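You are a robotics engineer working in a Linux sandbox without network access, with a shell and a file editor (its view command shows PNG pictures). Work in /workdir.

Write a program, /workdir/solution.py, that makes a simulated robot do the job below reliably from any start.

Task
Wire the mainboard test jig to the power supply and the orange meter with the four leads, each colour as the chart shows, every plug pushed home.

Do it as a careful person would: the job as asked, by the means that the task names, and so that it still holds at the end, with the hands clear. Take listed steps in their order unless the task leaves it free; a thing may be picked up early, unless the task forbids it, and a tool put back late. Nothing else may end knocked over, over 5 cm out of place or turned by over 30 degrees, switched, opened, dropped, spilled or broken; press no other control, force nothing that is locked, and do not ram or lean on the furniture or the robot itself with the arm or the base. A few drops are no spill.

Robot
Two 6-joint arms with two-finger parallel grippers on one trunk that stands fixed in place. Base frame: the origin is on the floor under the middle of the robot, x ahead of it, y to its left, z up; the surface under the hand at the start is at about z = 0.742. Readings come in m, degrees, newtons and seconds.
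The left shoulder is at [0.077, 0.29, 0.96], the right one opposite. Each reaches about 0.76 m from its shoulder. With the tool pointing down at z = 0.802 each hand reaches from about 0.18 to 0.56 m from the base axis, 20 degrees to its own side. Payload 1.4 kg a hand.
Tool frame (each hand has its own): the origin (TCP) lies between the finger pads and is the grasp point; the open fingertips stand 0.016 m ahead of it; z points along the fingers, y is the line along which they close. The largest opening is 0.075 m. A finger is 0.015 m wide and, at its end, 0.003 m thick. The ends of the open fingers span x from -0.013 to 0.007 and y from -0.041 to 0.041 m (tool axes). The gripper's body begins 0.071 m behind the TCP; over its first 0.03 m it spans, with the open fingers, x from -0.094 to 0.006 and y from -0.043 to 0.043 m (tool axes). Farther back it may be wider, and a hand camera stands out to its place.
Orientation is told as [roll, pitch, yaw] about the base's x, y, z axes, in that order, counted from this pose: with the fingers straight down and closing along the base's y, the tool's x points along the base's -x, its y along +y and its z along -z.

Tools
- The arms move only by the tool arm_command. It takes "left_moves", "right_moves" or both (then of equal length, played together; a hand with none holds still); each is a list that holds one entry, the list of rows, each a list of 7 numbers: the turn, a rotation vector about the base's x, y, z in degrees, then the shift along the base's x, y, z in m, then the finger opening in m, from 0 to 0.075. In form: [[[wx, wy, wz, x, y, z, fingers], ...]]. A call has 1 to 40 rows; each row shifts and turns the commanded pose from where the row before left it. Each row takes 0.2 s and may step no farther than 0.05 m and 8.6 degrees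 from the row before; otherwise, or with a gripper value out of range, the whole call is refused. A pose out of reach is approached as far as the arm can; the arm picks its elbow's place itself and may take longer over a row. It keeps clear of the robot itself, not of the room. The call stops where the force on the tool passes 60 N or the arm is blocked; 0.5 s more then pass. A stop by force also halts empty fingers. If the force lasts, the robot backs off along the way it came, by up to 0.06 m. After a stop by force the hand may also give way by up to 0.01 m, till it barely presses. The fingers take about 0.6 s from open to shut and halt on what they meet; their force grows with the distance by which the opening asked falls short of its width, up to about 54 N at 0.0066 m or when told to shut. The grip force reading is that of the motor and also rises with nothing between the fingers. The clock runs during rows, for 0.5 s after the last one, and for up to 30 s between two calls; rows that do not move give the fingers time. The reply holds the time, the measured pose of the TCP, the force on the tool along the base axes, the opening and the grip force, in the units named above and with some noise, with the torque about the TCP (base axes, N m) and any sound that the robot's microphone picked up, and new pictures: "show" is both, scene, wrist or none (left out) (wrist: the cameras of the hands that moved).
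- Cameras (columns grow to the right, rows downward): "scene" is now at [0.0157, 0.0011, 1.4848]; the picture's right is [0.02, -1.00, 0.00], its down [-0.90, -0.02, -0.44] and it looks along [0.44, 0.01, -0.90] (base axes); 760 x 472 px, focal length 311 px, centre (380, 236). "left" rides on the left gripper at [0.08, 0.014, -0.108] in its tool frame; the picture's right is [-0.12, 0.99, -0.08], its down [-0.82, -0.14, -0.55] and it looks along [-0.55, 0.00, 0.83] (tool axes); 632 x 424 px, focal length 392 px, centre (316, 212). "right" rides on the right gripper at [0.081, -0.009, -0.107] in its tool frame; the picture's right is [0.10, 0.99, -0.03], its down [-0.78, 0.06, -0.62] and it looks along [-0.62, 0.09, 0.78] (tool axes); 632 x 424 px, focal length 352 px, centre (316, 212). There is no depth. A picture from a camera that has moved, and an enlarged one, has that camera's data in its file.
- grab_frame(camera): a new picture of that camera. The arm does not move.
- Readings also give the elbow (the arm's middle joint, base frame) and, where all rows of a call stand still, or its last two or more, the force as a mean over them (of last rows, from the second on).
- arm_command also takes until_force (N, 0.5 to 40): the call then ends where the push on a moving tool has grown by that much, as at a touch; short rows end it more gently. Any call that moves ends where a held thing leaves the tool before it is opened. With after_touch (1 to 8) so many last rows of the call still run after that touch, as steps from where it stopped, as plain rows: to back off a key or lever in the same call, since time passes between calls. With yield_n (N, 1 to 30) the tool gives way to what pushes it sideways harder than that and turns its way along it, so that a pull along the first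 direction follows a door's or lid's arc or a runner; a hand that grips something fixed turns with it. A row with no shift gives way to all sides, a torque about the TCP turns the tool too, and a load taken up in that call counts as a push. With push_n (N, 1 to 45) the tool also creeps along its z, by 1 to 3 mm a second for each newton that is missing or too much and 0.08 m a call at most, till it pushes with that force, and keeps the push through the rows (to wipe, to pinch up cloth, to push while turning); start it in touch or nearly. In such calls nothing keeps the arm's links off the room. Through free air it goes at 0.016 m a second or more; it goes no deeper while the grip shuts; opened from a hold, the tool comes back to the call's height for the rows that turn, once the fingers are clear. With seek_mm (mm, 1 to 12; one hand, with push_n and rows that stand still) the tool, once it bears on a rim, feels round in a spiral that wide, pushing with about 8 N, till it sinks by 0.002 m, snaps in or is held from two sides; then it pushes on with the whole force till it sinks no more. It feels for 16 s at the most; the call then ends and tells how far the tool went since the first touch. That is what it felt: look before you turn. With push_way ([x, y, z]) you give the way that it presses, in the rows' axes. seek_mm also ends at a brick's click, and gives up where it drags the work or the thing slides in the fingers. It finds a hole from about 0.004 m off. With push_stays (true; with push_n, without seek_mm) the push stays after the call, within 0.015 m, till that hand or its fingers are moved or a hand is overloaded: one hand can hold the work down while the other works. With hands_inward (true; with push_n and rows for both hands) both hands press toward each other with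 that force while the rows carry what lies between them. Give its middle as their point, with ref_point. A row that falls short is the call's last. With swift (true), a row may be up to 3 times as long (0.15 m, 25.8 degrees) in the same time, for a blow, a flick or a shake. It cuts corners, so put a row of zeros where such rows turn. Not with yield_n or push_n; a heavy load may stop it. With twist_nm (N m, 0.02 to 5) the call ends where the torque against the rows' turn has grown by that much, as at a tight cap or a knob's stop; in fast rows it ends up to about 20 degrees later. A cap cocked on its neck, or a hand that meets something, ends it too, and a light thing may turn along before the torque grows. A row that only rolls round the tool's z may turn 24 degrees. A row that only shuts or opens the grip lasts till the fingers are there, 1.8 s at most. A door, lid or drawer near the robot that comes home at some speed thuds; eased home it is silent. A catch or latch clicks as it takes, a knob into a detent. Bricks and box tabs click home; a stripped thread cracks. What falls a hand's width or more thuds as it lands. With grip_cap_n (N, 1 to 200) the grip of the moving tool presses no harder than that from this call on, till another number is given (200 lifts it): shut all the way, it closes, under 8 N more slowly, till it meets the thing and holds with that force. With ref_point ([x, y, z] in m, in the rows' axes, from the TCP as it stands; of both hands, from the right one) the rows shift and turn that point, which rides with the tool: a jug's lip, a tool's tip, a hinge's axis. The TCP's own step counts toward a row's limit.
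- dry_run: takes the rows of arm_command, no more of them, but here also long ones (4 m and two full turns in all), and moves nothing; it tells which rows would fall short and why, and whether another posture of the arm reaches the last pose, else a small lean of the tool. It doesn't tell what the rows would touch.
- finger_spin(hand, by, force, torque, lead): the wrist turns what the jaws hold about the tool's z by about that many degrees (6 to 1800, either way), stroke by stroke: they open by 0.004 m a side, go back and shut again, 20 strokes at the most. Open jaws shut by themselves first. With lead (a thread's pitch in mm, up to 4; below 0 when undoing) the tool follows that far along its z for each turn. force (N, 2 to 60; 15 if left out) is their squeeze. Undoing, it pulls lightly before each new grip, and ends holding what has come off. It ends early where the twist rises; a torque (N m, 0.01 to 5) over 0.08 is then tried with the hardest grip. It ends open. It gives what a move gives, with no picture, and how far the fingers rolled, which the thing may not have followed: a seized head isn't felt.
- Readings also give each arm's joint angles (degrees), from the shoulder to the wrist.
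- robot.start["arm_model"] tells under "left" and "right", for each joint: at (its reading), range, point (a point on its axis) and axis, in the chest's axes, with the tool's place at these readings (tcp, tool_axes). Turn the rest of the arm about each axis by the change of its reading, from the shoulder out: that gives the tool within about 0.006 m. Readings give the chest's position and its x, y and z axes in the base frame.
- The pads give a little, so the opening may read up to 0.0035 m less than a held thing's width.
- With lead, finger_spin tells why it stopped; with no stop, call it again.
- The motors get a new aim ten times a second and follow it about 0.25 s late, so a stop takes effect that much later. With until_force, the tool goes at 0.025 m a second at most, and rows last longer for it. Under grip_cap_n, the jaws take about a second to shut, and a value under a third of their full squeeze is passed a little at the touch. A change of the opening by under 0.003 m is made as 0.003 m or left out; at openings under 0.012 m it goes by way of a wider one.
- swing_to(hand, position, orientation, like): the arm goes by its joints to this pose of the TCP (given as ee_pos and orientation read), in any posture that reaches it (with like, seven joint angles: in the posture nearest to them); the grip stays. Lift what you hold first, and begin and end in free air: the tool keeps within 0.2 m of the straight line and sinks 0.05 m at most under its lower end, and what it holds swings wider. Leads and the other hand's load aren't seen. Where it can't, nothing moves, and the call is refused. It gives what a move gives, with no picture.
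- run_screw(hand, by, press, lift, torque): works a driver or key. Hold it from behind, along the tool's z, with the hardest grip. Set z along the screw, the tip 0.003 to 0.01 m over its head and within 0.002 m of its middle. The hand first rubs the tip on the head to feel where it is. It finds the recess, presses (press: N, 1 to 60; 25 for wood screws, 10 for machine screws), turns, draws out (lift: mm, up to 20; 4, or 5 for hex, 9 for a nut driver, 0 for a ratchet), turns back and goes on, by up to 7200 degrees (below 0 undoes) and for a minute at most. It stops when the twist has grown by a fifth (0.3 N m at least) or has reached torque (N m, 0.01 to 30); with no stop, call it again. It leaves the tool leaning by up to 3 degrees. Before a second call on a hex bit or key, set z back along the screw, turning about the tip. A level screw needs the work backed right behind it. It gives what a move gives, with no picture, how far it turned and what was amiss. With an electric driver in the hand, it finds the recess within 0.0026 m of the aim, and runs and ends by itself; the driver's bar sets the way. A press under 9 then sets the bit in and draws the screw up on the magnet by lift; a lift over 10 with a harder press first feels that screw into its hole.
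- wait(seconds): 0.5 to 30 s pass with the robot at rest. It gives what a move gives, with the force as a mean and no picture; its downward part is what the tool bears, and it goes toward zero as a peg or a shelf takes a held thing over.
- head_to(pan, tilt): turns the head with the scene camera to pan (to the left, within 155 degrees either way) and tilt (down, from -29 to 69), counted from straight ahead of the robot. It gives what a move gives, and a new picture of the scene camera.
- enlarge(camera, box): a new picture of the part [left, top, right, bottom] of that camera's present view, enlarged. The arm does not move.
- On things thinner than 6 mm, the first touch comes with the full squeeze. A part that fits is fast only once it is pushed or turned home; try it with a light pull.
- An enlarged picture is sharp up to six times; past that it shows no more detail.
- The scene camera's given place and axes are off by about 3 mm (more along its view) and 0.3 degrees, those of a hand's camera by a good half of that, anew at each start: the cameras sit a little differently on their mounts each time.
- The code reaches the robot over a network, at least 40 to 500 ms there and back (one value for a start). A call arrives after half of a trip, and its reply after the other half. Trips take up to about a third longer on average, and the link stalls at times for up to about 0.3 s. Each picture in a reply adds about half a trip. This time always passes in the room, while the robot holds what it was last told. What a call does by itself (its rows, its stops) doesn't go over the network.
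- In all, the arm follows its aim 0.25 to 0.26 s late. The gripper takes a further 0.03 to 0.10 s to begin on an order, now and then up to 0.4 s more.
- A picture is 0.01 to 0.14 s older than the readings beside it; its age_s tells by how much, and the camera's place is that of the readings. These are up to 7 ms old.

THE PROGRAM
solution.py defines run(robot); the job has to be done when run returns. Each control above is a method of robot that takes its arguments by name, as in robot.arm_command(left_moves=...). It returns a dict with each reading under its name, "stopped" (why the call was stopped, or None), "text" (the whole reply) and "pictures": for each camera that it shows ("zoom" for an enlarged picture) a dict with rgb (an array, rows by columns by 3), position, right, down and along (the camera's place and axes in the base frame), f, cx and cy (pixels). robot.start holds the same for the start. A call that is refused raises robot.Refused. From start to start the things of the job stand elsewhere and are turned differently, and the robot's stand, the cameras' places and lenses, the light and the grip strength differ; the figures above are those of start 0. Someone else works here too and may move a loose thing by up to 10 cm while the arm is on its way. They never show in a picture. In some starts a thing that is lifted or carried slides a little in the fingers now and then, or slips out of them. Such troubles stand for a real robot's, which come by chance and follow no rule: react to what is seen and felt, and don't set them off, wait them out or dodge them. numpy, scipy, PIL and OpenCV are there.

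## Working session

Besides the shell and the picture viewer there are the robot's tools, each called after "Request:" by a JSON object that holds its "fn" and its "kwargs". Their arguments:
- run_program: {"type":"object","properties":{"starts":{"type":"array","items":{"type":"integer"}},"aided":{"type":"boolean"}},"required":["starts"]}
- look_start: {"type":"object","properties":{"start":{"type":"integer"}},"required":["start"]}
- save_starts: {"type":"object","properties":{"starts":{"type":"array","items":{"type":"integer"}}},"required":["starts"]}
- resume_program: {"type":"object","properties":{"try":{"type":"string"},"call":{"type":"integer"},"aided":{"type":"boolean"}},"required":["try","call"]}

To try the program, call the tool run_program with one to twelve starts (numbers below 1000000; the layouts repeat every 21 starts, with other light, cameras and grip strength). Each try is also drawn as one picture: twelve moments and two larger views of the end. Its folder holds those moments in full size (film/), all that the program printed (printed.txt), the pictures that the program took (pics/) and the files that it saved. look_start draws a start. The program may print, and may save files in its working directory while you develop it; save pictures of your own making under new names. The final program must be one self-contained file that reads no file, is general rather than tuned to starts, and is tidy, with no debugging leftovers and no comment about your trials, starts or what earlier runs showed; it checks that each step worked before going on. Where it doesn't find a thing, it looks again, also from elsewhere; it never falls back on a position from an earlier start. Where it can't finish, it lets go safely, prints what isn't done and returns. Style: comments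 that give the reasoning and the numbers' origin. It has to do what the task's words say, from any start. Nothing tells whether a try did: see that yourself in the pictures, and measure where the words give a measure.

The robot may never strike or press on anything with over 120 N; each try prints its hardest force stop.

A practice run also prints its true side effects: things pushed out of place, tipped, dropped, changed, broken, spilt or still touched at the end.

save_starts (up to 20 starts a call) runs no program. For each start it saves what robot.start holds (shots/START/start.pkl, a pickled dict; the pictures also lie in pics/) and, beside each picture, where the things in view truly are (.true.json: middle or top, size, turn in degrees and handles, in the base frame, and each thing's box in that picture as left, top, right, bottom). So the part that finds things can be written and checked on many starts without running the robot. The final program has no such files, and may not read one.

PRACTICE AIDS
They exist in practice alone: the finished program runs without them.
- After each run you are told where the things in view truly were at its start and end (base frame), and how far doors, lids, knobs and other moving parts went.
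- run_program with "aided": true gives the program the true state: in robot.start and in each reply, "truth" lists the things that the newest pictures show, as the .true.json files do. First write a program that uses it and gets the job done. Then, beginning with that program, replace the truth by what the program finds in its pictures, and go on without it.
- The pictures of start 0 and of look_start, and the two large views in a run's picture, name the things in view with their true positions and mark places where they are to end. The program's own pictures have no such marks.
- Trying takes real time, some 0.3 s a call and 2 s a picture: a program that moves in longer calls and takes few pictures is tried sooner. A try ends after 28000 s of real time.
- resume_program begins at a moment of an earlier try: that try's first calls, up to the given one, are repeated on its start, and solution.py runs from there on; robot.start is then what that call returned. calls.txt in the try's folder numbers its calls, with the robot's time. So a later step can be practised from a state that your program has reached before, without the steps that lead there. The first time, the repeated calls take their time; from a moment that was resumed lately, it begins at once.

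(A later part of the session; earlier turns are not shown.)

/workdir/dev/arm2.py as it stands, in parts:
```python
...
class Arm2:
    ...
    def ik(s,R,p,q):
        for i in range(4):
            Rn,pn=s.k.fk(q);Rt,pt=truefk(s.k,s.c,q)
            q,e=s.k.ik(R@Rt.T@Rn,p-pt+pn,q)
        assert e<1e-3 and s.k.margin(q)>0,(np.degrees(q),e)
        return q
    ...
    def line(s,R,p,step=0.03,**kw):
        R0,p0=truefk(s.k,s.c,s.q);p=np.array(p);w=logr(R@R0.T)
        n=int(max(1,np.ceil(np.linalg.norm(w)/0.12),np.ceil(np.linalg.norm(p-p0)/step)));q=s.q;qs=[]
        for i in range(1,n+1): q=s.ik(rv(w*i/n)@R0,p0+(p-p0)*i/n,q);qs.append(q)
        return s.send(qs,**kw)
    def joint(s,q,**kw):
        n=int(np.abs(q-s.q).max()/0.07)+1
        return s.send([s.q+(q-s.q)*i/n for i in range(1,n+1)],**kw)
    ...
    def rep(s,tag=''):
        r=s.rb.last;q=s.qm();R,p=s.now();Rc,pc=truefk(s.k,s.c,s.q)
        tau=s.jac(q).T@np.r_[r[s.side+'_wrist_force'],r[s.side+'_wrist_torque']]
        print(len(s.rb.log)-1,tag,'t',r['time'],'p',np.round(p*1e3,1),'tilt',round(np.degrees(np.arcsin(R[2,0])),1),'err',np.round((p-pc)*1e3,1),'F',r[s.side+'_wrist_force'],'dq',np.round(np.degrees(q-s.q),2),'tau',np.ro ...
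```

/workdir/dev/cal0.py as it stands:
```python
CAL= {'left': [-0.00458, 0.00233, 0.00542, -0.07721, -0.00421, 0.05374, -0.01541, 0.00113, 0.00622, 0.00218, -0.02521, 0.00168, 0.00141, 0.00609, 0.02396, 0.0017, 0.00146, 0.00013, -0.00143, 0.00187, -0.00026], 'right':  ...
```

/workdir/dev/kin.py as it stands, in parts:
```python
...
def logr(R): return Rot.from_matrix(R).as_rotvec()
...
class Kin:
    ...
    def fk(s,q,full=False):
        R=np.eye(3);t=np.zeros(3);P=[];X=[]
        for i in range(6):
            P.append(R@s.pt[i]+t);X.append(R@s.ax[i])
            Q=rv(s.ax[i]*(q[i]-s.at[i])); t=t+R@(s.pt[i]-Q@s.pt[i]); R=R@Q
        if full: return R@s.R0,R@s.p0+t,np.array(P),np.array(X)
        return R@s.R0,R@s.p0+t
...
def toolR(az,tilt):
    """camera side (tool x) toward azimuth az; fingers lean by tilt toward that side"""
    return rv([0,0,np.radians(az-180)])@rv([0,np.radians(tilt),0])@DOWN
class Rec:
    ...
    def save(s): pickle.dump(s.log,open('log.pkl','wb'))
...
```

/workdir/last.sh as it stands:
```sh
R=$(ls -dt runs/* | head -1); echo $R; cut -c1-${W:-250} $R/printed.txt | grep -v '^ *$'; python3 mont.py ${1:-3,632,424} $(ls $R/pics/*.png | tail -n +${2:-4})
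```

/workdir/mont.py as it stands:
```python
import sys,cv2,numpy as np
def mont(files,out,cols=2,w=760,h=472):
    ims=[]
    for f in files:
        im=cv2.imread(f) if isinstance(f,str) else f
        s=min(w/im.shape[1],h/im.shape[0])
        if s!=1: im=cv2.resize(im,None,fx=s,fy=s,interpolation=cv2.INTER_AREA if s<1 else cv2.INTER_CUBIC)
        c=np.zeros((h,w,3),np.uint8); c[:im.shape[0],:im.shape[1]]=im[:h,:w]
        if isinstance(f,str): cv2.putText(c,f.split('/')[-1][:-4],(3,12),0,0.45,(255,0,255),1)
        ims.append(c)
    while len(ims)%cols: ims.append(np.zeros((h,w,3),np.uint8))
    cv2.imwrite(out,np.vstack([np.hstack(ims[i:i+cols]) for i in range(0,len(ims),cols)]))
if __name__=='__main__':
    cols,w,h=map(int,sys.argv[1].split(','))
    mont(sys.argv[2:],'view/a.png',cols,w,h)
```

```bash
cd /workdir && cat > dev/e7.py <<'EOF'
def tr(rb,r,name='black banana'):
    print('   TRUTH',[(t['centre'],t.get('yaw'),t.get('tilt')) for t in r.get('truth',[]) if name in t['name'] or 'supply' in t['name']])
def run(robot):
    np.set_printoptions(precision=4,suppress=True,linewidth=250)
    rb=Rec(robot); A=Arm2(rb,'left',CAL['left']); B=Arm2(rb,'right',CAL['right'])
    B.joint(np.radians([-40,-25,125,60,90,0]))
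    c=np.array([0.2320,-0.2150,0.7505]);az=-99;u=np.array([np.cos(np.radians(az)),np.sin(np.radians(az)),0])
    R=toolR(az+180,-45);p=c-u*0.012;p[2]=0.7447+0.0165
    A.joint(A.ik(R,p+[0,0,0.08],A.q),g=0.034,show='wrist')
    A.line(R,p+[0,0,0.015],hold=1,show='wrist');A.rep()
    A.line(R,p,hold=2,show='wrist');A.rep()
    r=A.line(R,p,g=0,hold=5,show='wrist');A.rep();tr(rb,r)
    r=A.line(R,p+[0,0,0.06],hold=1,show='wrist');A.rep();tr(rb,r)
    R=toolR(183,-45);n=np.array([-.9986,-.052,0]);f=np.array([0.3735,0.2431+0.033,0.7447+0.035])
    p=f+n*0.06+[0,0,0.011]
    r=A.joint(A.ik(R,p+[0,-0.1,0.02],A.q),show='both');A.rep()
    r=A.line(R,p,hold=2,show='both');A.rep();tr(rb,r)
    rb.save()
    print(' '*3000)
EOF
cat dev/kin.py dev/arm2.py dev/cal0.py dev/e7.py > solution.py
```

```text
(no output)
```

Request:
{"fn": "run_program", "kwargs": {"starts": [0], "aided": true}}

```text
start 0: the program ran to its end; ended at 20 s after 8 calls; force stops 0; side effects: rig black lead b is still touched; picture: runs/012_start0/film.png
truly, at the start (base frame, m): red patch lead middle [0.354, 0.104, 0.746]; red banana plug middle [0.37, 0.329, 0.748], turned -29.0 degrees; red banana plug middle [0.407, -0.123, 0.748], turned 12.0 degrees; yellow patch lead middle [0.354, -0.127, 0.746]; yellow banana plug middle [0.399, 0.093, 0.748], turned -15.0 degrees; yellow banana plug middle [0.399, -0.341, 0.748], turned -5.0 degrees; black patch lead middle [0.28, 0.0, 0.746]; black banana plug middle [0.246, 0.223, 0.748], turned 17.0 degrees; black banana plug middle [0.23, -0.222, 0.748], turned -9.0 degrees; blue patch lead middle [0.266, -0.128, 0.745]; blue banana plug middle [0.234, 0.092, 0.748], turned 33.0 degrees; blue banana plug middle [0.318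, -0.337, 0.748], turned 33.0 degrees; small power supply middle [0.447, 0.247, 0.806], turned -87.0 degrees; orange meter middle [0.504, -0.289, 0.76], turned -86.0 degrees
truly, at the end (base frame, m): red patch lead middle [0.368, 0.108, 0.746]; red banana plug middle [0.368, 0.342, 0.748], turned -16.0 degrees; red banana plug middle [0.407, -0.123, 0.748], turned 12.0 degrees; yellow patch lead middle [0.354, -0.127, 0.746]; yellow banana plug middle [0.399, 0.093, 0.748], turned -15.0 degrees; yellow banana plug middle [0.399, -0.341, 0.748], turned -5.0 degrees; black patch lead middle [0.299, 0.142, 0.754]; black banana plug middle [0.243, 0.231, 0.748], turned 50.0 degrees; black banana plug middle [0.338, 0.172, 0.791], turned 92.0 degrees; blue patch lead middle [0.265, -0.128, 0.745]; blue banana plug middle [0.234, 0.092, 0.748], turned 32.0 degrees; blue banana plug middle [0.317, -0.336, 0.748], turned 32.0 degrees; small power supply middle [0.447, 0.247, 0.806], turned -87.0 degrees; orange meter middle [0.504, -0.289, 0.76], turned -86.0 degrees
```

```bash
cd /workdir && bash last.sh 3,632,424 4
```

```text
runs/012_start0
3  t 10.0 p [ 233.4 -200.9  776.8] tilt -44.8 err [-0.5  2.3  0.6] F [-1.1, 2.1, 1.1] dq [ 0.03 -0.48  0.68 -0.08  0.37  0.24] tau [ 0.14 -0.09  0.54  0.4  -0.11  0.08] g 0.0344 0.1
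4  t 11.3 p [ 233.4 -202.2  762.2] tilt -44.9 err [-0.5  0.9  1. ] F [-1.6, 3.5, 2.1] dq [ 0.08 -0.36  0.38 -0.    0.32  0.17] tau [ 0.12 -0.29  0.78  0.58 -0.17  0.14] g 0.0344 0.2
5  t 13.4 p [ 234.  -203.2  762.7] tilt -45.0 err [ 0.1 -0.   1.5] F [-1.2, 2.5, 1.7] dq [ 0.08 -0.29  0.15 -0.    0.35  0.23] tau [ 0.09 -0.32  0.49  0.38 -0.13  0.11] g 0.0109 54.0
   TRUTH [([0.246, 0.223, 0.748], 17.0, 90), ([0.23, -0.222, 0.748], -8.0, 90)]
6  t 14.7 p [ 230.8 -201.4  819.2] tilt -44.8 err [-3.1  1.8 -2. ] F [0.1, -0.3, -2.4] dq [ 0.31 -0.33  1.07 -0.73  0.34  0.19] tau [ 0.01  1.11  0.62  0.14  0.1  -0.04] g 0.0109 53.8
   TRUTH [([0.246, 0.223, 0.748], 18.0, 90), ([0.226, -0.22, 0.804], -9.0, 90)]
   !! ["left hand out of reach, approached as far as the arm can: row 17 (row 17: the arm would meet the robot's body; short by 0.004 m and 1.0 degrees)"]
7  t 18.8 p [319.  167.1 811.6] tilt -45.1 err [ 5.4 -5.8  0.9] F [3.0, -2.3, -1.5] dq [ 0.13  1.03 -1.37 -0.22 -0.58 -1.13] tau [ 0.21 -0.15 -1.18 -0.6  -0.19  0.1 ] g 0.0109 53.8
   !! ["left hand out of reach, approached as far as the arm can: row 1 (row 1: the arm would meet the robot's body; short by 0.022 m and 0.0 degrees)"]
8  t 19.8 p [319.  171.6 810.2] tilt -45.2 err [   5.4 -101.4   19.5] F [2.8, -1.6, -1.8] dq [ 24.94  -0.26 -12.56  18.11  15.8   19.4 ] tau [ 0.05 -0.04 -0.94 -0.5  -0.08  0.08] g 0.0109 54.4
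   TRUTH [([0.243, 0.231, 0.748], 50.0, 90), ([0.338, 0.172, 0.791], 92.0, 90), ([0.447, 0.247, 0.806], -87.0, 0)]
```

View /workdir/view/a.png

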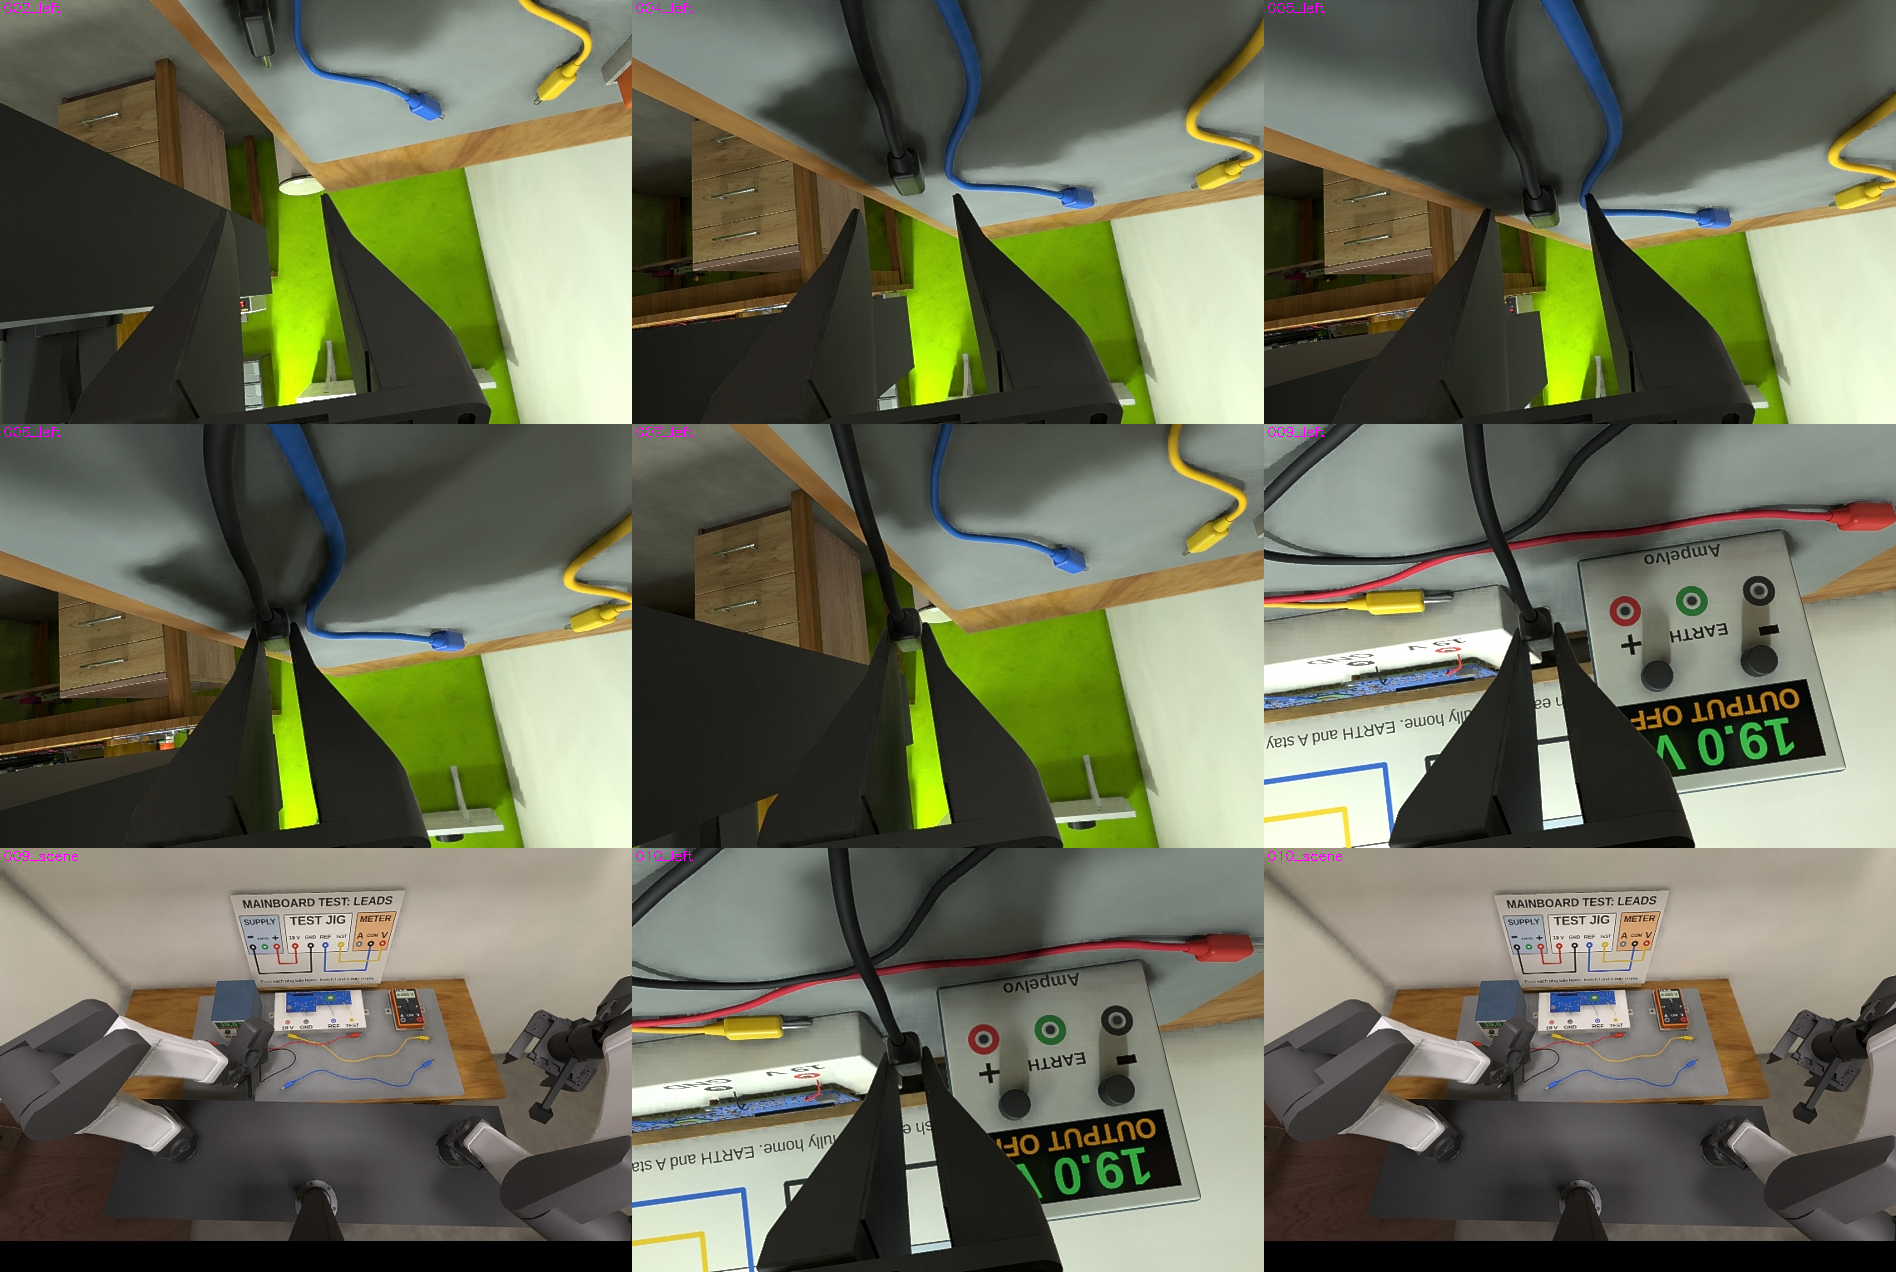

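```bash
cd /workdir && cat dev/t3.py; cat > dev/e8.py <<'EOF'
import re
def run(robot):
    np.set_printoptions(precision=4,suppress=True,linewidth=250)
    rb=Rec(robot); A=Arm2(rb,'left',CAL['left']); B=Arm2(rb,'right',CAL['right'])
    B.joint(np.radians([-40,-25,125,60,90,0]))
    k=A.k
    def dry(ps):
        R0,p0=k.fk(A.q);rows=[]
        for R1,p1 in ps:
            rows.append([*map(float,np.degrees(logr(R1@R0.T))),*map(float,p1-p0),0.012]);R0,p0=R1,p1
        r=rb.dry_run(left_moves=[rows]);return r
    cam=np.array([.087,0,-.122])
    for y in (0.0,0.12,0.2,0.3,0.5):
      for az,tilt in ((180,-45),(180,-20),(180,-70),(100,0)):
        for z in (0.75,0.8,0.86,0.92):
            R=toolR(az,tilt)
            ps=[(R,np.array([0.42-0.008*i,y,z])) for i in range(39)]
            r=dry(ps);t=r['text'];m=re.search(r'rows? (\d+)',t)
            i=int(m.group(1))-1 if m else None
            print(y,az,tilt,z,None if i is None else (ps[i][1],ps[i][1]+R@cam),t[:230].replace('\n',' | '))
    print(r)
    rb.save()
    print(' '*3000)
EOF
cat dev/kin.py dev/arm2.py dev/cal0.py dev/e8.py > solution.py
```

```text
import sys; sys.path.insert(0,'dev')
from util import *
Z=[load(f) for f in sorted(glob.glob('runs/004_start0/pics/*zoom.png'))]
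print(onz(Z[4],[[498,412],[552,418],[525,415]],0.7505),onz(Z[4],[[465.5,300.5],[417.5,303.5]],0.7805),onz(Z[1],[661.5,301.5],0.7725))
from kin import *
exec(open('dev/arm2.py').read());exec(open('dev/cal0.py').read())
log=pickle.load(open('runs/005_start0/log.pkl','rb'))
def tp(r,side):
    k=Kin(log[0][2],side);R,t=pose(r,side);return truefk(k,np.array(CAL[side]),k.ik(R,t,joints(r,side))[0])
ims=[]
for i,f,ax in((41,'052',0),(43,'055',1)):
    r=log[i][2];p=load(f'runs/005_start0/pics/{f}_zoom.png');R,t=pose(r,'left');Rt,tt=tp(r,'left')
    for k in('right','down','along'):p[k]=Rt@R.T@p[k]
    p['position']=tt+Rt@R.T@(p['position']-t)+Rt@CAL['left'][15:18]
    Rr,tr=tp(r,'right')
    im=ortho(p,tr+Rr@[-0.02*(ax==0),0,-0.08],Rr[:,ax],Rr[:,2],1000,1000,0.00025)
    im=(255*(im/255.)**0.6).astype(np.uint8)
    for g in range(20,1000,40): im[g,::3]=(255,0,0);im[::3,g]=(255,0,0)
    cv2.circle(im,(500+80*(ax==0),820),4,(255,255,0),-1);ims.append(im)
show(ims)
```

Request:
{"fn": "run_program", "kwargs": {"starts": [0], "aided": true}}

```text
start 0: the program ran to its end; ended at 14 s after 81 calls; force stops 0; side effects: none; picture: runs/013_start0/film.png
truly, at the start (base frame, m): red patch lead middle [0.354, 0.104, 0.746]; red banana plug middle [0.37, 0.329, 0.748], turned -29.0 degrees; red banana plug middle [0.407, -0.123, 0.748], turned 12.0 degrees; yellow patch lead middle [0.354, -0.127, 0.746]; yellow banana plug middle [0.399, 0.093, 0.748], turned -15.0 degrees; yellow banana plug middle [0.399, -0.341, 0.748], turned -5.0 degrees; black patch lead middle [0.28, 0.0, 0.746]; black banana plug middle [0.246, 0.223, 0.748], turned 17.0 degrees; black banana plug middle [0.23, -0.222, 0.748], turned -9.0 degrees; blue patch lead middle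 [0.266, -0.128, 0.745]; blue banana plug middle [0.234, 0.092, 0.748], turned 33.0 degrees; blue banana plug middle [0.318, -0.337, 0.748], turned 33.0 degrees; small power supply middle [0.447, 0.247, 0.806], turned -87.0 degrees; orange meter middle [0.504, -0.289, 0.76], turned -86.0 degrees
truly, at the end (base frame, m): red patch lead middle [0.354, 0.104, 0.746]; red banana plug middle [0.37, 0.329, 0.748], turned -29.0 degrees; red banana plug middle [0.407, -0.123, 0.748], turned 12.0 degrees; yellow patch lead middle [0.354, -0.127, 0.746]; yellow banana plug middle [0.399, 0.093, 0.748], turned -15.0 degrees; yellow banana plug middle [0.399, -0.341, 0.748], turned -5.0 degrees; black patch lead middle [0.28, 0.0, 0.746]; black banana plug middle [0.246, 0.223, 0.748], turned 17.0 degrees; black banana plug middle [0.23, -0.222, 0.748], turned -9.0 degrees; blue patch lead middle [0.266, -0.128, 0.745]; blue banana plug middle [0.234, 0.092, 0.748], turned 33.0 degrees; blue banana plug middle [0.318, -0.337, 0.748], turned 33.0 degrees; small power supply middle [0.447, 0.247, 0.806], turned -87.0 degrees; orange meter middle [0.504, -0.289, 0.76], turned -86.0 degrees
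```

```bash
cd /workdir && R=$(ls -dt runs/* | head -1); grep -v '^ *$' $R/printed.txt | head -3; grep -v '^ *$' $R/printed.txt | tail -1 | cut -c1-1500;  sed -e 's/array//g' -e 's/left hand.*(row/(row/' $R/printed.txt | grep -v '^ *$' | cut -c1-150 | head -80
```

```text
0.0 180 -45 0.75 (array([0.292, 0.   , 0.75 ]), array([0.1442, 0.    , 0.7747])) left hand would fall short: row 17, 18, 19, 20, 21, 22, 23, 24, 25, 26, 27, 28, 29, 30, 31, 32, 33, 34, 35, 36, 37, 38, 39 (row 17: the arm would meet the robot's body; short by 0.01 m and 0.0 degrees; no clear posture reaches the
0.0 180 -45 0.8 (array([0.316, 0.   , 0.8  ]), array([0.1682, 0.    , 0.8247])) left hand would fall short: row 14, 15, 16, 17, 18, 19, 20, 21, 22, 23, 24, 25, 26, 27, 28, 29, 30, 31, 32, 33, 34, 35, 36, 37, 38, 39 (row 14: the arm would meet the robot's body; short by 0.007 m and 0.0 degrees; no clear postur
0.0 180 -45 0.86 (array([0.164, 0.   , 0.86 ]), array([0.0162, 0.    , 0.8847])) left hand would fall short: row 33, 34, 35, 36, 37, 38, 39 (row 33: the arm would meet the robot's body; short by 0.006 m and 0.0 degrees; no clear posture reaches the last pose from here)
{'stopped': None, 'text': 'left hand would fall short: row 23, 24, 25, 26, 27, 28, 29, 30, 31, 32, 33, 34, 35, 36, 37, 38, 39 (row 23: joint 6 at its end (1 is at the shoulder); short by 0.007 m and 0.0 degrees; no clear posture reaches the last pose from here)', 'left hand would fall short': 'row 23, 24, 25, 26, 27, 28, 29, 30, 31, 32, 33, 34, 35, 36, 37, 38, 39 (row 23: joint 6 at its end (1 is at the shoulder); short by 0.007 m and 0.0 degrees; no clear posture reaches the last pose from here)', 'truth': [{'name': 'red patch lead', 'centre': [0.354, 0.104, 0.746], 'corners': [[0.401, -0.094, 0.748], [0.401, -0.094, 0.748],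 [0.355, 0.303, 0.748], [0.355, 0.303, 0.748]], 'top_z': 0.748}, {'name': 'red banana plug', 'centre': [0.37, 0.329, 0.748], 'size': [0.012, 0.012, 0.045], 'yaw': -29.0, 'tilt': 90, 'foot_top_z': [0.742, 0.754]}, {'name': 'red banana plug', 'centre': [0.407, -0.123, 0.748], 'size': [0.012, 0.012, 0.045], 'yaw': 12.0, 'tilt': 90, 'foot_top_z': [0.742, 0.754]}, {'name': 'yellow patch lead', 'centre': [0.354, -0.127, 0.746], 'corners': [[0.401, -0.311, 0.748], [0.391, 0.063, 0.748], [0.391, 0.063, 0.748], [0.401, -0.311, 0.748]], 'top_z': 0.751}, {'name': 'yellow banana plug', 'centre': [0.399, 0.093, 0.748], 'size': [0.012, 0.012, 0.045], 'yaw': -15.0, 'tilt': 90, 'foot_top_z': [0.742, 0.754]}, {'name': 'yellow banana plug', 'centre': [0.399, -0.341, 0.748], 'size': [0.012, 0.012, 0.045], 'yaw': -5.0, 'tilt': 90, 'foot_top_z': [0.742, 0.754]}, {'name': 'bla
0.0 180 -45 0.75 (([0.292, 0.   , 0.75 ]), ([0.1442, 0.    , 0.7747])) (row 17: the arm would meet the robot's body; short by 0.01 m and 0.0 degrees; 
0.0 180 -45 0.8 (([0.316, 0.   , 0.8  ]), ([0.1682, 0.    , 0.8247])) (row 14: the arm would meet the robot's body; short by 0.007 m and 0.0 degrees; 
0.0 180 -45 0.86 (([0.164, 0.   , 0.86 ]), ([0.0162, 0.    , 0.8847])) (row 33: the arm would meet the robot's body; short by 0.006 m and 0.0 degrees;
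0.0 180 -45 0.92 (([0.14, 0.  , 0.92]), ([-0.0078,  0.    ,  0.9447])) (row 36: the arm would meet the robot's body; short by 0.004 m and 0.0 degrees;
0.0 180 -20 0.75 (([0.292, 0.   , 0.75 ]), ([0.1685, 0.    , 0.8349])) (row 17: the arm would meet the robot's body; short by 0.011 m and 0.0 degrees;
0.0 180 -20 0.8 (([0.188, 0.   , 0.8  ]), ([0.0645, 0.    , 0.8849])) (row 30: the arm would meet the robot's body; short by 0.003 m and 0.0 degrees; 
0.0 180 -20 0.86 (([0.164, 0.   , 0.86 ]), ([0.0405, 0.    , 0.9449])) (row 33: the arm would meet the robot's body; short by 0.005 m and 0.0 degrees;
0.0 180 -20 0.92 (([0.116, 0.   , 0.92 ]), ([-0.0075,  0.    ,  1.0049])) (row 39: the arm would meet the robot's body; short by 0.006 m and 0.0 degre
0.0 180 -70 0.75 (([0.356, 0.   , 0.75 ]), ([0.2116, 0.    , 0.71  ])) (row 9: the arm would meet the robot's body; short by 0.008 m and 0.0 degree
0.0 180 -70 0.8 (([0.292, 0.   , 0.8  ]), ([0.1476, 0.    , 0.76  ])) (row 17: the arm would meet the robot's body; short by 0.011 m and 0.0 degrees; 
0.0 180 -70 0.86 (([0.316, 0.   , 0.86 ]), ([0.1716, 0.    , 0.82  ])) (row 14: the arm would meet the robot's body; short by 0.005 m and 0.0 degrees;
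0.0 180 -70 0.92 (([0.164, 0.   , 0.92 ]), ([0.0196, 0.    , 0.88  ])) (row 33: the arm would meet the robot's body; short by 0.01 m and 0.0 degrees; 
0.0 100 0 0.75 (([0.22, 0.  , 0.75]), ([0.2049, 0.0857, 0.872 ])) (row 26: the arm would meet the robot's body; short by 0.007 m and 0.0 degrees; no c
0.0 100 0 0.8 (([0.22, 0.  , 0.8 ]), ([0.2049, 0.0857, 0.922 ])) (row 26: the arm would meet the robot's body; short by 0.007 m and 0.0 degrees; no cl
0.0 100 0 0.86 (([0.196, 0.   , 0.86 ]), ([0.1809, 0.0857, 0.982 ])) (row 29: the arm would meet the robot's body; short by 0.01 m and 0.0 degrees; no
0.0 100 0 0.92 (([0.42, 0.  , 0.92]), ([0.4049, 0.0857, 1.042 ])) (row 1: joint 4 at its end (1 is at the shoulder); short by 0.031 m and 12.0 degrees
0.12 180 -45 0.75 (([0.292, 0.12 , 0.75 ]), ([0.1442, 0.12  , 0.7747])) (row 17: the arm would meet the robot's body; short by 0.01 m and 0.0 degrees;
0.12 180 -45 0.8 (([0.316, 0.12 , 0.8  ]), ([0.1682, 0.12  , 0.8247])) (row 14: the arm would meet the robot's body; short by 0.007 m and 0.0 degrees;
0.12 180 -45 0.86 (([0.164, 0.12 , 0.86 ]), ([0.0162, 0.12  , 0.8847])) (row 33: the arm would meet the robot's body; short by 0.006 m and 0.0 degrees
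0.12 180 -45 0.92 None every row is in reach
0.12 180 -20 0.75 (([0.292, 0.12 , 0.75 ]), ([0.1685, 0.12  , 0.8349])) (row 17: the arm would meet the robot's body; short by 0.01 m and 0.0 degrees;
0.12 180 -20 0.8 (([0.188, 0.12 , 0.8  ]), ([0.0645, 0.12  , 0.8849])) (row 30: the arm would meet the robot's body; short by 0.004 m and 0.0 degrees;
0.12 180 -20 0.86 (([0.164, 0.12 , 0.86 ]), ([0.0405, 0.12  , 0.9449])) (row 33: the arm would meet the robot's body; short by 0.005 m and 0.0 degrees
0.12 180 -20 0.92 None every row is in reach
0.12 180 -70 0.75 (([0.388, 0.12 , 0.75 ]), ([0.2436, 0.12  , 0.71  ])) (row 5: the arm would meet the robot's body; short by 0.006 m an
0.12 180 -70 0.8 (([0.292, 0.12 , 0.8  ]), ([0.1476, 0.12  , 0.76  ])) (row 17: the arm would meet the robot's body; short by 0.011 m and 0.0 degrees;
0.12 180 -70 0.86 (([0.316, 0.12 , 0.86 ]), ([0.1716, 0.12  , 0.82  ])) (row 14: the arm would meet the robot's body; short by 0.005 m and 0.0 degrees
0.12 180 -70 0.92 (([0.164, 0.12 , 0.92 ]), ([0.0196, 0.12  , 0.88  ])) (row 33: joint 6 at its end (1 is at the shoulder); short by 0.004 m and 0.0 d
0.12 100 0 0.75 (([0.22, 0.12, 0.75]), ([0.2049, 0.2057, 0.872 ])) (row 26: the arm would meet the robot's body; short by 0.007 m and 0.0 degrees; no 
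0.12 100 0 0.8 (([0.22, 0.12, 0.8 ]), ([0.2049, 0.2057, 0.922 ])) (row 26: the arm would meet the robot's body; short by 0.007 m and 0.0 degrees; no c
0.12 100 0 0.86 (([0.196, 0.12 , 0.86 ]), ([0.1809, 0.2057, 0.982 ])) (row 29: the arm would meet the robot's body; short by 0.01 m and 0.0 degrees; n
0.12 100 0 0.92 None every row is in reach
0.2 180 -45 0.75 (([0.292, 0.2  , 0.75 ]), ([0.1442, 0.2   , 0.7747])) (row 17: the arm would meet the robot's body; short by 0.01 m and 0.0 degrees; 
0.2 180 -45 0.8 (([0.316, 0.2  , 0.8  ]), ([0.1682, 0.2   , 0.8247])) (row 14: the arm would meet the robot's body; short by 0.007 m and 0.0 degrees; 
0.2 180 -45 0.86 (([0.244, 0.2  , 0.86 ]), ([0.0962, 0.2   , 0.8847])) (row 23: the arm would meet the robot's body; short by 0.01 m and 0.0 degrees; 
0.2 180 -45 0.92 (([0.148, 0.2  , 0.92 ]), ([0.0002, 0.2   , 0.9447])) (row 35: the arm would meet the robot's body; short by 0.008 m and 0.0 degrees;
0.2 180 -20 0.75 (([0.292, 0.2  , 0.75 ]), ([0.1685, 0.2   , 0.8349])) (row 17: the arm would meet the robot's body; short by 0.01 m and 0.0 degrees; 
0.2 180 -20 0.8 (([0.22, 0.2 , 0.8 ]), ([0.0965, 0.2   , 0.8849])) (row 26: the arm would meet the robot's body; short by 0.009 m and 0.0 degrees; no 
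0.2 180 -20 0.86 (([0.164, 0.2  , 0.86 ]), ([0.0405, 0.2   , 0.9449])) (row 33: the arm would meet the robot's body; short by 0.005 m and 0.0 degrees;
0.2 180 -20 0.92 (([0.132, 0.2  , 0.92 ]), ([0.0085, 0.2   , 1.0049])) (row 37: the arm would meet the robot's body; short by 0.003 m and 0.0 degrees;
0.2 180 -70 0.75 (([0.42, 0.2 , 0.75]), ([0.2756, 0.2   , 0.71  ])) (row 1: joint 4 at its end (1 is at the shoulder); s
0.2 180 -70 0.8 (([0.364, 0.2  , 0.8  ]), ([0.2196, 0.2   , 0.76  ])) (row 8: joint 4 at its end (1 is at the shoulder); short by 0.008 m and 0
0.2 180 -70 0.86 (([0.324, 0.2  , 0.86 ]), ([0.1796, 0.2   , 0.82  ])) (row 13: joint 3 at its end (1 is at the shoulder); short by 0.007 m and 0.0 de
0.2 180 -70 0.92 (([0.244, 0.2  , 0.92 ]), ([0.0996, 0.2   , 0.88  ])) (row 23: the arm would meet the robot's body; short by 0.008 m and 0.0 degrees;
0.2 100 0 0.75 (([0.22, 0.2 , 0.75]), ([0.2049, 0.2857, 0.872 ])) (row 26: the arm would meet the robot's body; short by 0.007 m and 0.0 degrees; no c
0.2 100 0 0.8 (([0.22, 0.2 , 0.8 ]), ([0.2049, 0.2857, 0.922 ])) (row 26: the arm would meet the robot's body; short by 0.007 m and 0.0 degrees; no cl
0.2 100 0 0.86 (([0.196, 0.2  , 0.86 ]), ([0.1809, 0.2857, 0.982 ])) (row 29: the arm would meet the robot's body; short by 0.01 m and 0.0 degrees; no
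0.2 100 0 0.92 None every row is in reach
0.3 180 -45 0.75 (([0.292, 0.3  , 0.75 ]), ([0.1442, 0.3   , 0.7747])) (row 17: joint 3 at its end (1 is at the shoulder); short by 0.01 m and 0.0 deg
0.3 180 -45 0.8 (([0.316, 0.3  , 0.8  ]), ([0.1682, 0.3   , 0.8247])) (row 14: the arm would meet the robot's body; short by 0.007 m and 0.0 degrees; 
0.3 180 -45 0.86 (([0.252, 0.3  , 0.86 ]), ([0.1042, 0.3   , 0.8847])) (row 22: the arm would meet the robot's body; short by 0.01 m and 0.0 degrees; 
0.3 180 -45 0.92 (([0.284, 0.3  , 0.92 ]), ([0.1362, 0.3   , 0.9447])) (row 18: the arm would meet the robot's body; short by 0.004 m and 0.0 degrees;
0.3 180 -20 0.75 (([0.292, 0.3  , 0.75 ]), ([0.1685, 0.3   , 0.8349])) (row 17: the arm would meet the robot's body; short by 0.011 m and 0.0 degrees;
0.3 180 -20 0.8 (([0.236, 0.3  , 0.8  ]), ([0.1125, 0.3   , 0.8849])) (row 24: the arm would meet the robot's body; short by 0.005 m and 0.0 degrees; 
0.3 180 -20 0.86 (([0.26, 0.3 , 0.86]), ([0.1365, 0.3   , 0.9449])) (row 21: the arm would meet the robot's body; short by 0.005 m and 0.0 degrees; no
0.3 180 -20 0.92 (([0.244, 0.3  , 0.92 ]), ([0.1205, 0.3   , 1.0049])) (row 23: the arm would meet the robot's body; short by 0.004 m and 0.0 degrees;
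0.3 180 -70 0.75 (([0.42, 0.3 , 0.75]), ([0.2756, 0.3   , 0.71  ])) (row 1: joint 4 at its end (1 is at the shoulder); s
0.3 180 -70 0.8 (([0.412, 0.3  , 0.8  ]), ([0.2676, 0.3   , 0.76  ])) (row 2: joint 4 at its end (1 is at the shoulder); shor
0.3 180 -70 0.86 (([0.364, 0.3  , 0.86 ]), ([0.2196, 0.3   , 0.82  ])) (row 8: joint 3 at its end (1 is at the shoulder); short by 0.007 m and 0
0.3 180 -70 0.92 (([0.276, 0.3  , 0.92 ]), ([0.1316, 0.3   , 0.88  ])) (row 19: the arm would meet the robot's body; short by 0.004 m and 0.0 degrees;
0.3 100 0 0.75 (([0.22, 0.3 , 0.75]), ([0.2049, 0.3857, 0.872 ])) (row 26: the arm would meet the robot's body; short by 0.007 m and 0.0 degrees; no c
0.3 100 0 0.8 (([0.22, 0.3 , 0.8 ]), ([0.2049, 0.3857, 0.922 ])) (row 26: the arm would meet the robot's body; short by 0.007 m and 0.0 degrees; no cl
0.3 100 0 0.86 (([0.196, 0.3  , 0.86 ]), ([0.1809, 0.3857, 0.982 ])) (row 29: the arm would meet the robot's body; short by 0.01 m and 0.0 degrees; no
0.3 100 0 0.92 (([0.18, 0.3 , 0.92]), ([0.1649, 0.3857, 1.042 ])) (row 31: the arm would meet the robot's body; short by 0.006 m and 0.0 degrees; no c
0.5 180 -45 0.75 None every row is in reach
0.5 180 -45 0.8 None every row is in reach
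0.5 180 -45 0.86 None every row is in reach
0.5 180 -45 0.92 None every row is in reach
0.5 180 -20 0.75 None every row is in reach
0.5 180 -20 0.8 None every row is in reach
0.5 180 -20 0.86 None every row is in reach
0.5 180 -20 0.92 None every row is in reach
0.5 180 -70 0.75 (([0.372, 0.5  , 0.75 ]), ([0.2276, 0.5   , 0.71  ])) (row 7: the arm would meet the robot's body; short by 0.004 m and 0.0 
0.5 180 -70 0.8 (([0.156, 0.5  , 0.8  ]), ([0.0116, 0.5   , 0.76  ])) (row 34: joint 6 at its end (1 is at the shoulder); short by 0.008 m and 0.0 deg
0.5 180 -70 0.86 (([0.156, 0.5  , 0.86 ]), ([0.0116, 0.5   , 0.82  ])) (row 34: joint 6 at its end (1 is at the shoulder); short by 0.008 m and 0.0 de
0.5 180 -70 0.92 (([0.156, 0.5  , 0.92 ]), ([0.0116, 0.5   , 0.88  ])) (row 34: joint 6 at its end (1 is at the shoulder); short by 0.008 m and 0.0 de
0.5 100 0 0.75 (([0.244, 0.5  , 0.75 ]), ([0.2289, 0.5857, 0.872 ])) (row 23: joint 6 at its end (1 is at the shoulder); short by 0.007 m and 0.0 degr
0.5 100 0 0.8 (([0.244, 0.5  , 0.8  ]), ([0.2289, 0.5857, 0.922 ])) (row 23: joint 6 at its end (1 is at the shoulder); short by 0.007 m and 0.0 degre
0.5 100 0 0.86 (([0.244, 0.5  , 0.86 ]), ([0.2289, 0.5857, 0.982 ])) (row 23: joint 6 at its end (1 is at the shoulder); short by 0.007 m and 0.0 degr
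0.5 100 0 0.92 (([0.244, 0.5  , 0.92 ]), ([0.2289, 0.5857, 1.042 ])) (row 23: joint 6 at its end (1 is at the shoulder); short by 0.007 m and 0.0 degr
```

```bash
cd /workdir && python3 dev/t3.py
```

```text
[[ 0.3987 -0.3362  0.7505]
 [ 0.3951 -0.3644  0.7505]
 [ 0.3969 -0.3503  0.7505]] [[ 0.4504 -0.3188  0.7805]
 [ 0.4485 -0.2927  0.7805]] [ 0.4486 -0.1054  0.7725]
```

View /workdir/view/a.png

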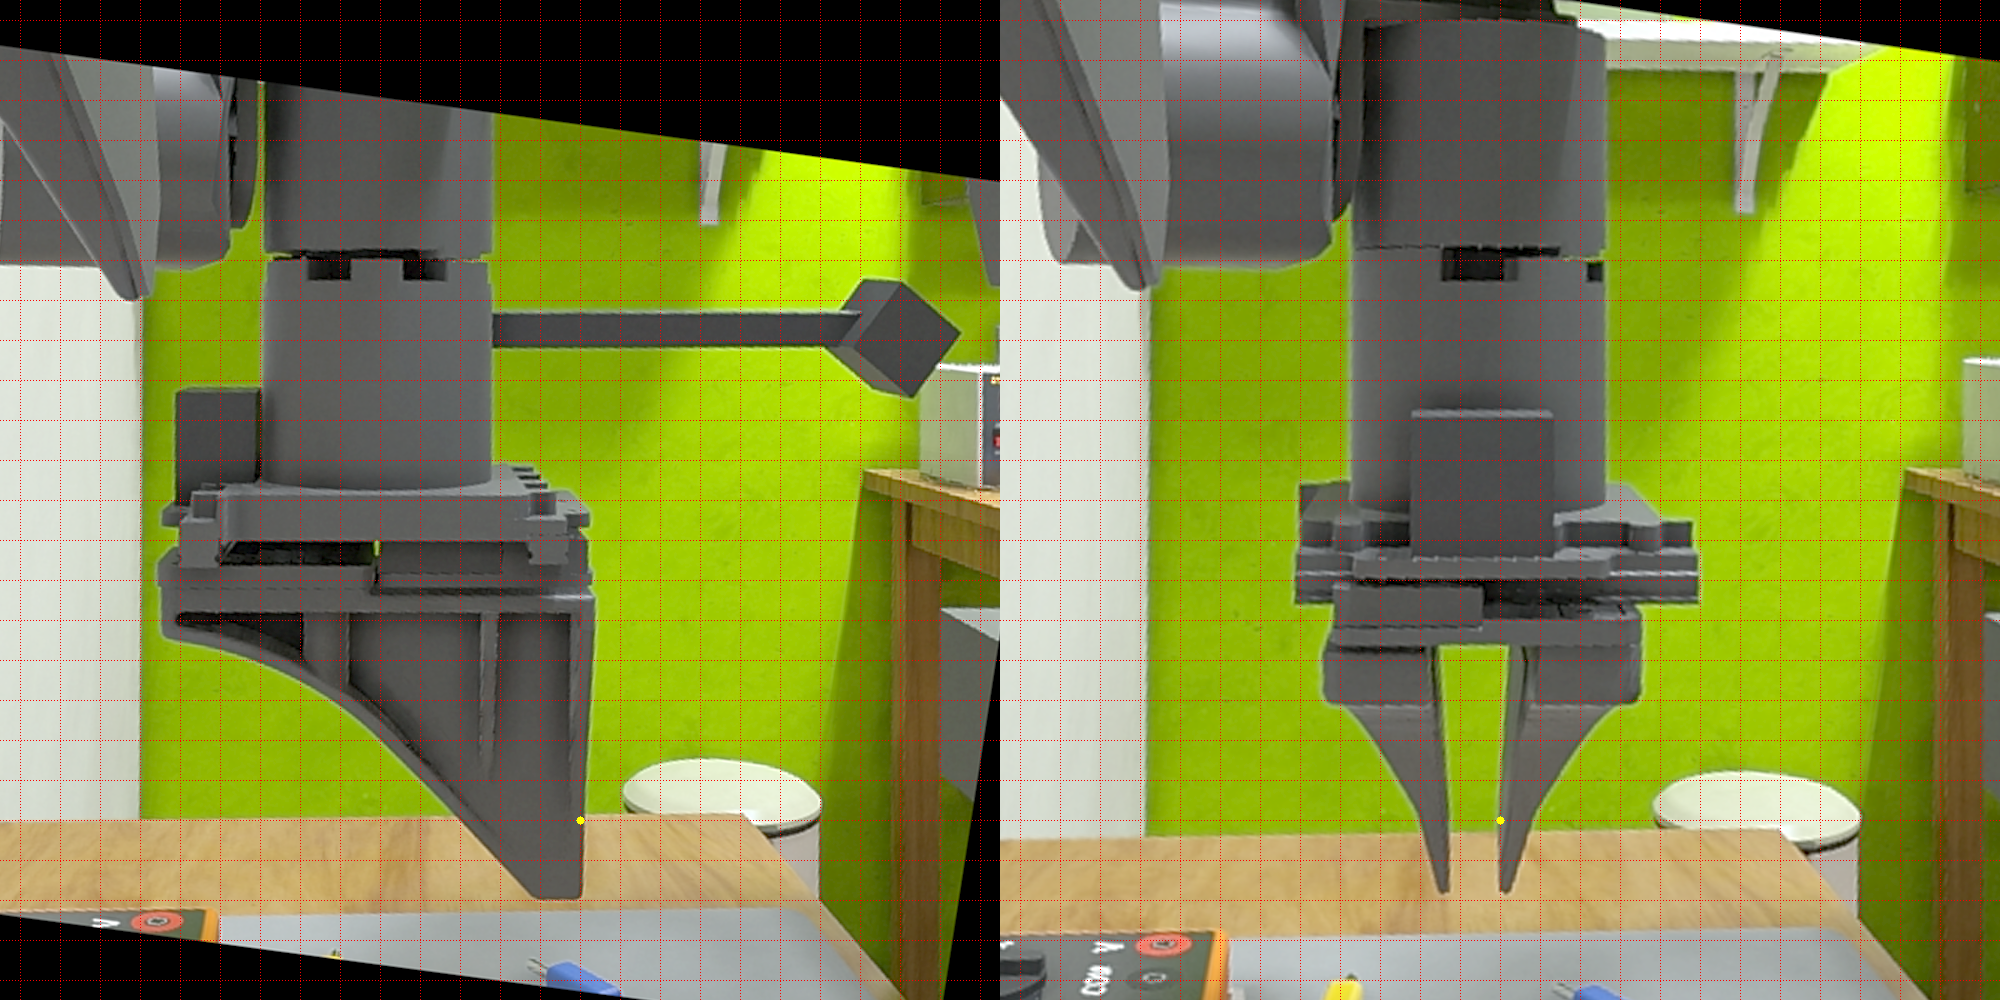

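```bash
cd /workdir && cat > dev/e9.py <<'EOF'
def tr(rb,r,name='black banana'):
    print('   TRUTH',[(t['centre'],t.get('yaw'),t.get('tilt')) for t in r.get('truth',[]) if name in t['name'] or 'supply' in t['name']])
K=np.array([230,230,230,14,14,11.])
def run(robot):
    np.set_printoptions(precision=4,suppress=True,linewidth=250)
    rb=Rec(robot); A=Arm2(rb,'left',CAL['left']);A.g=0
    R=toolR(183,-45)
    r=A.line(R,[0.326,0.165,0.792],hold=1);A.rep()
    r=A.line(R,[0.327,0.207,0.792],hold=2,show='both');A.rep();tr(rb,r)
    rb.enlarge(camera='left',box=[170,130,380,271])
    rb.save()
    print(' '*3000)
EOF
cat dev/kin.py dev/arm2.py dev/cal0.py dev/e9.py > solution.py
```

```text
(no output)
```

Request:
{"fn": "resume_program", "kwargs": {"try": "012_start0", "call": 7, "aided": true}}

```text
start 0: the program ran to its end; ended at 22 s after 3 calls; force stops 0; side effects: rig black lead b is still touched; picture: runs/014_start0/film.png
truly, at the start (base frame, m): red patch lead middle [0.354, 0.104, 0.746]; red banana plug middle [0.37, 0.329, 0.748], turned -29.0 degrees; red banana plug middle [0.407, -0.123, 0.748], turned 12.0 degrees; yellow patch lead middle [0.354, -0.127, 0.746]; yellow banana plug middle [0.399, 0.093, 0.748], turned -15.0 degrees; yellow banana plug middle [0.399, -0.341, 0.748], turned -5.0 degrees; black patch lead middle [0.28, 0.0, 0.746]; black banana plug middle [0.246, 0.223, 0.748], turned 17.0 degrees; black banana plug middle [0.23, -0.222, 0.748], turned -9.0 degrees; blue patch lead middle [0.266, -0.128, 0.745]; blue banana plug middle [0.234, 0.092, 0.748], turned 33.0 degrees; blue banana plug middle [0.318, -0.337, 0.748], turned 33.0 degrees; small power supply middle [0.447, 0.247, 0.806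], turned -87.0 degrees; orange meter middle [0.504, -0.289, 0.76], turned -86.0 degrees
truly, at the end (base frame, m): red patch lead middle [0.368, 0.108, 0.746]; red banana plug middle [0.368, 0.342, 0.748], turned -16.0 degrees; red banana plug middle [0.407, -0.123, 0.748], turned 12.0 degrees; yellow patch lead middle [0.354, -0.127, 0.746]; yellow banana plug middle [0.399, 0.093, 0.748], turned -15.0 degrees; yellow banana plug middle [0.399, -0.341, 0.748], turned -5.0 degrees; black patch lead middle [0.296, 0.158, 0.752]; black banana plug middle [0.244, 0.231, 0.748], turned 54.0 degrees; black banana plug middle [0.342, 0.213, 0.768], turned 94.0 degrees; blue patch lead middle [0.265, -0.128, 0.745]; blue banana plug middle [0.234, 0.092, 0.748], turned 32.0 degrees; blue banana plug middle [0.317, -0.336, 0.748], turned 32.0 degrees; small power supply middle [0.447, 0.247, 0.806], turned -87.0 degrees; orange meter middle [0.504, -0.289, 0.76], turned -86.0 degrees
```

```bash
cd /workdir && bash last.sh 3,632,424 3
```

```text
runs/014_start0
1  t 20.0 p [321.6 167.7 789.5] tilt -44.3 err [-4.4  2.7 -2.5] F [-2.3, 0.2, 1.5] dq [-0.05 -0.13  0.67  0.18 -0.24  0.02] tau [ 0.29  0.03  0.63  0.35 -0.1  -0.08] g 0.0109 53.4
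2  t 21.4 p [323.1 211.  788.3] tilt -44.4 err [-3.9  4.  -3.7] F [1.7, -1.1, -1.7] dq [-0.39  0.4   0.75 -0.5  -0.    0.26] tau [ 0.14  0.09 -0.52 -0.23 -0.12  0.04] g 0.0109 54.1
   TRUTH [([0.244, 0.231, 0.748], 54.0, 90), ([0.342, 0.213, 0.768], 94.0, 89), ([0.447, 0.247, 0.806], -87.0, 0)]
```

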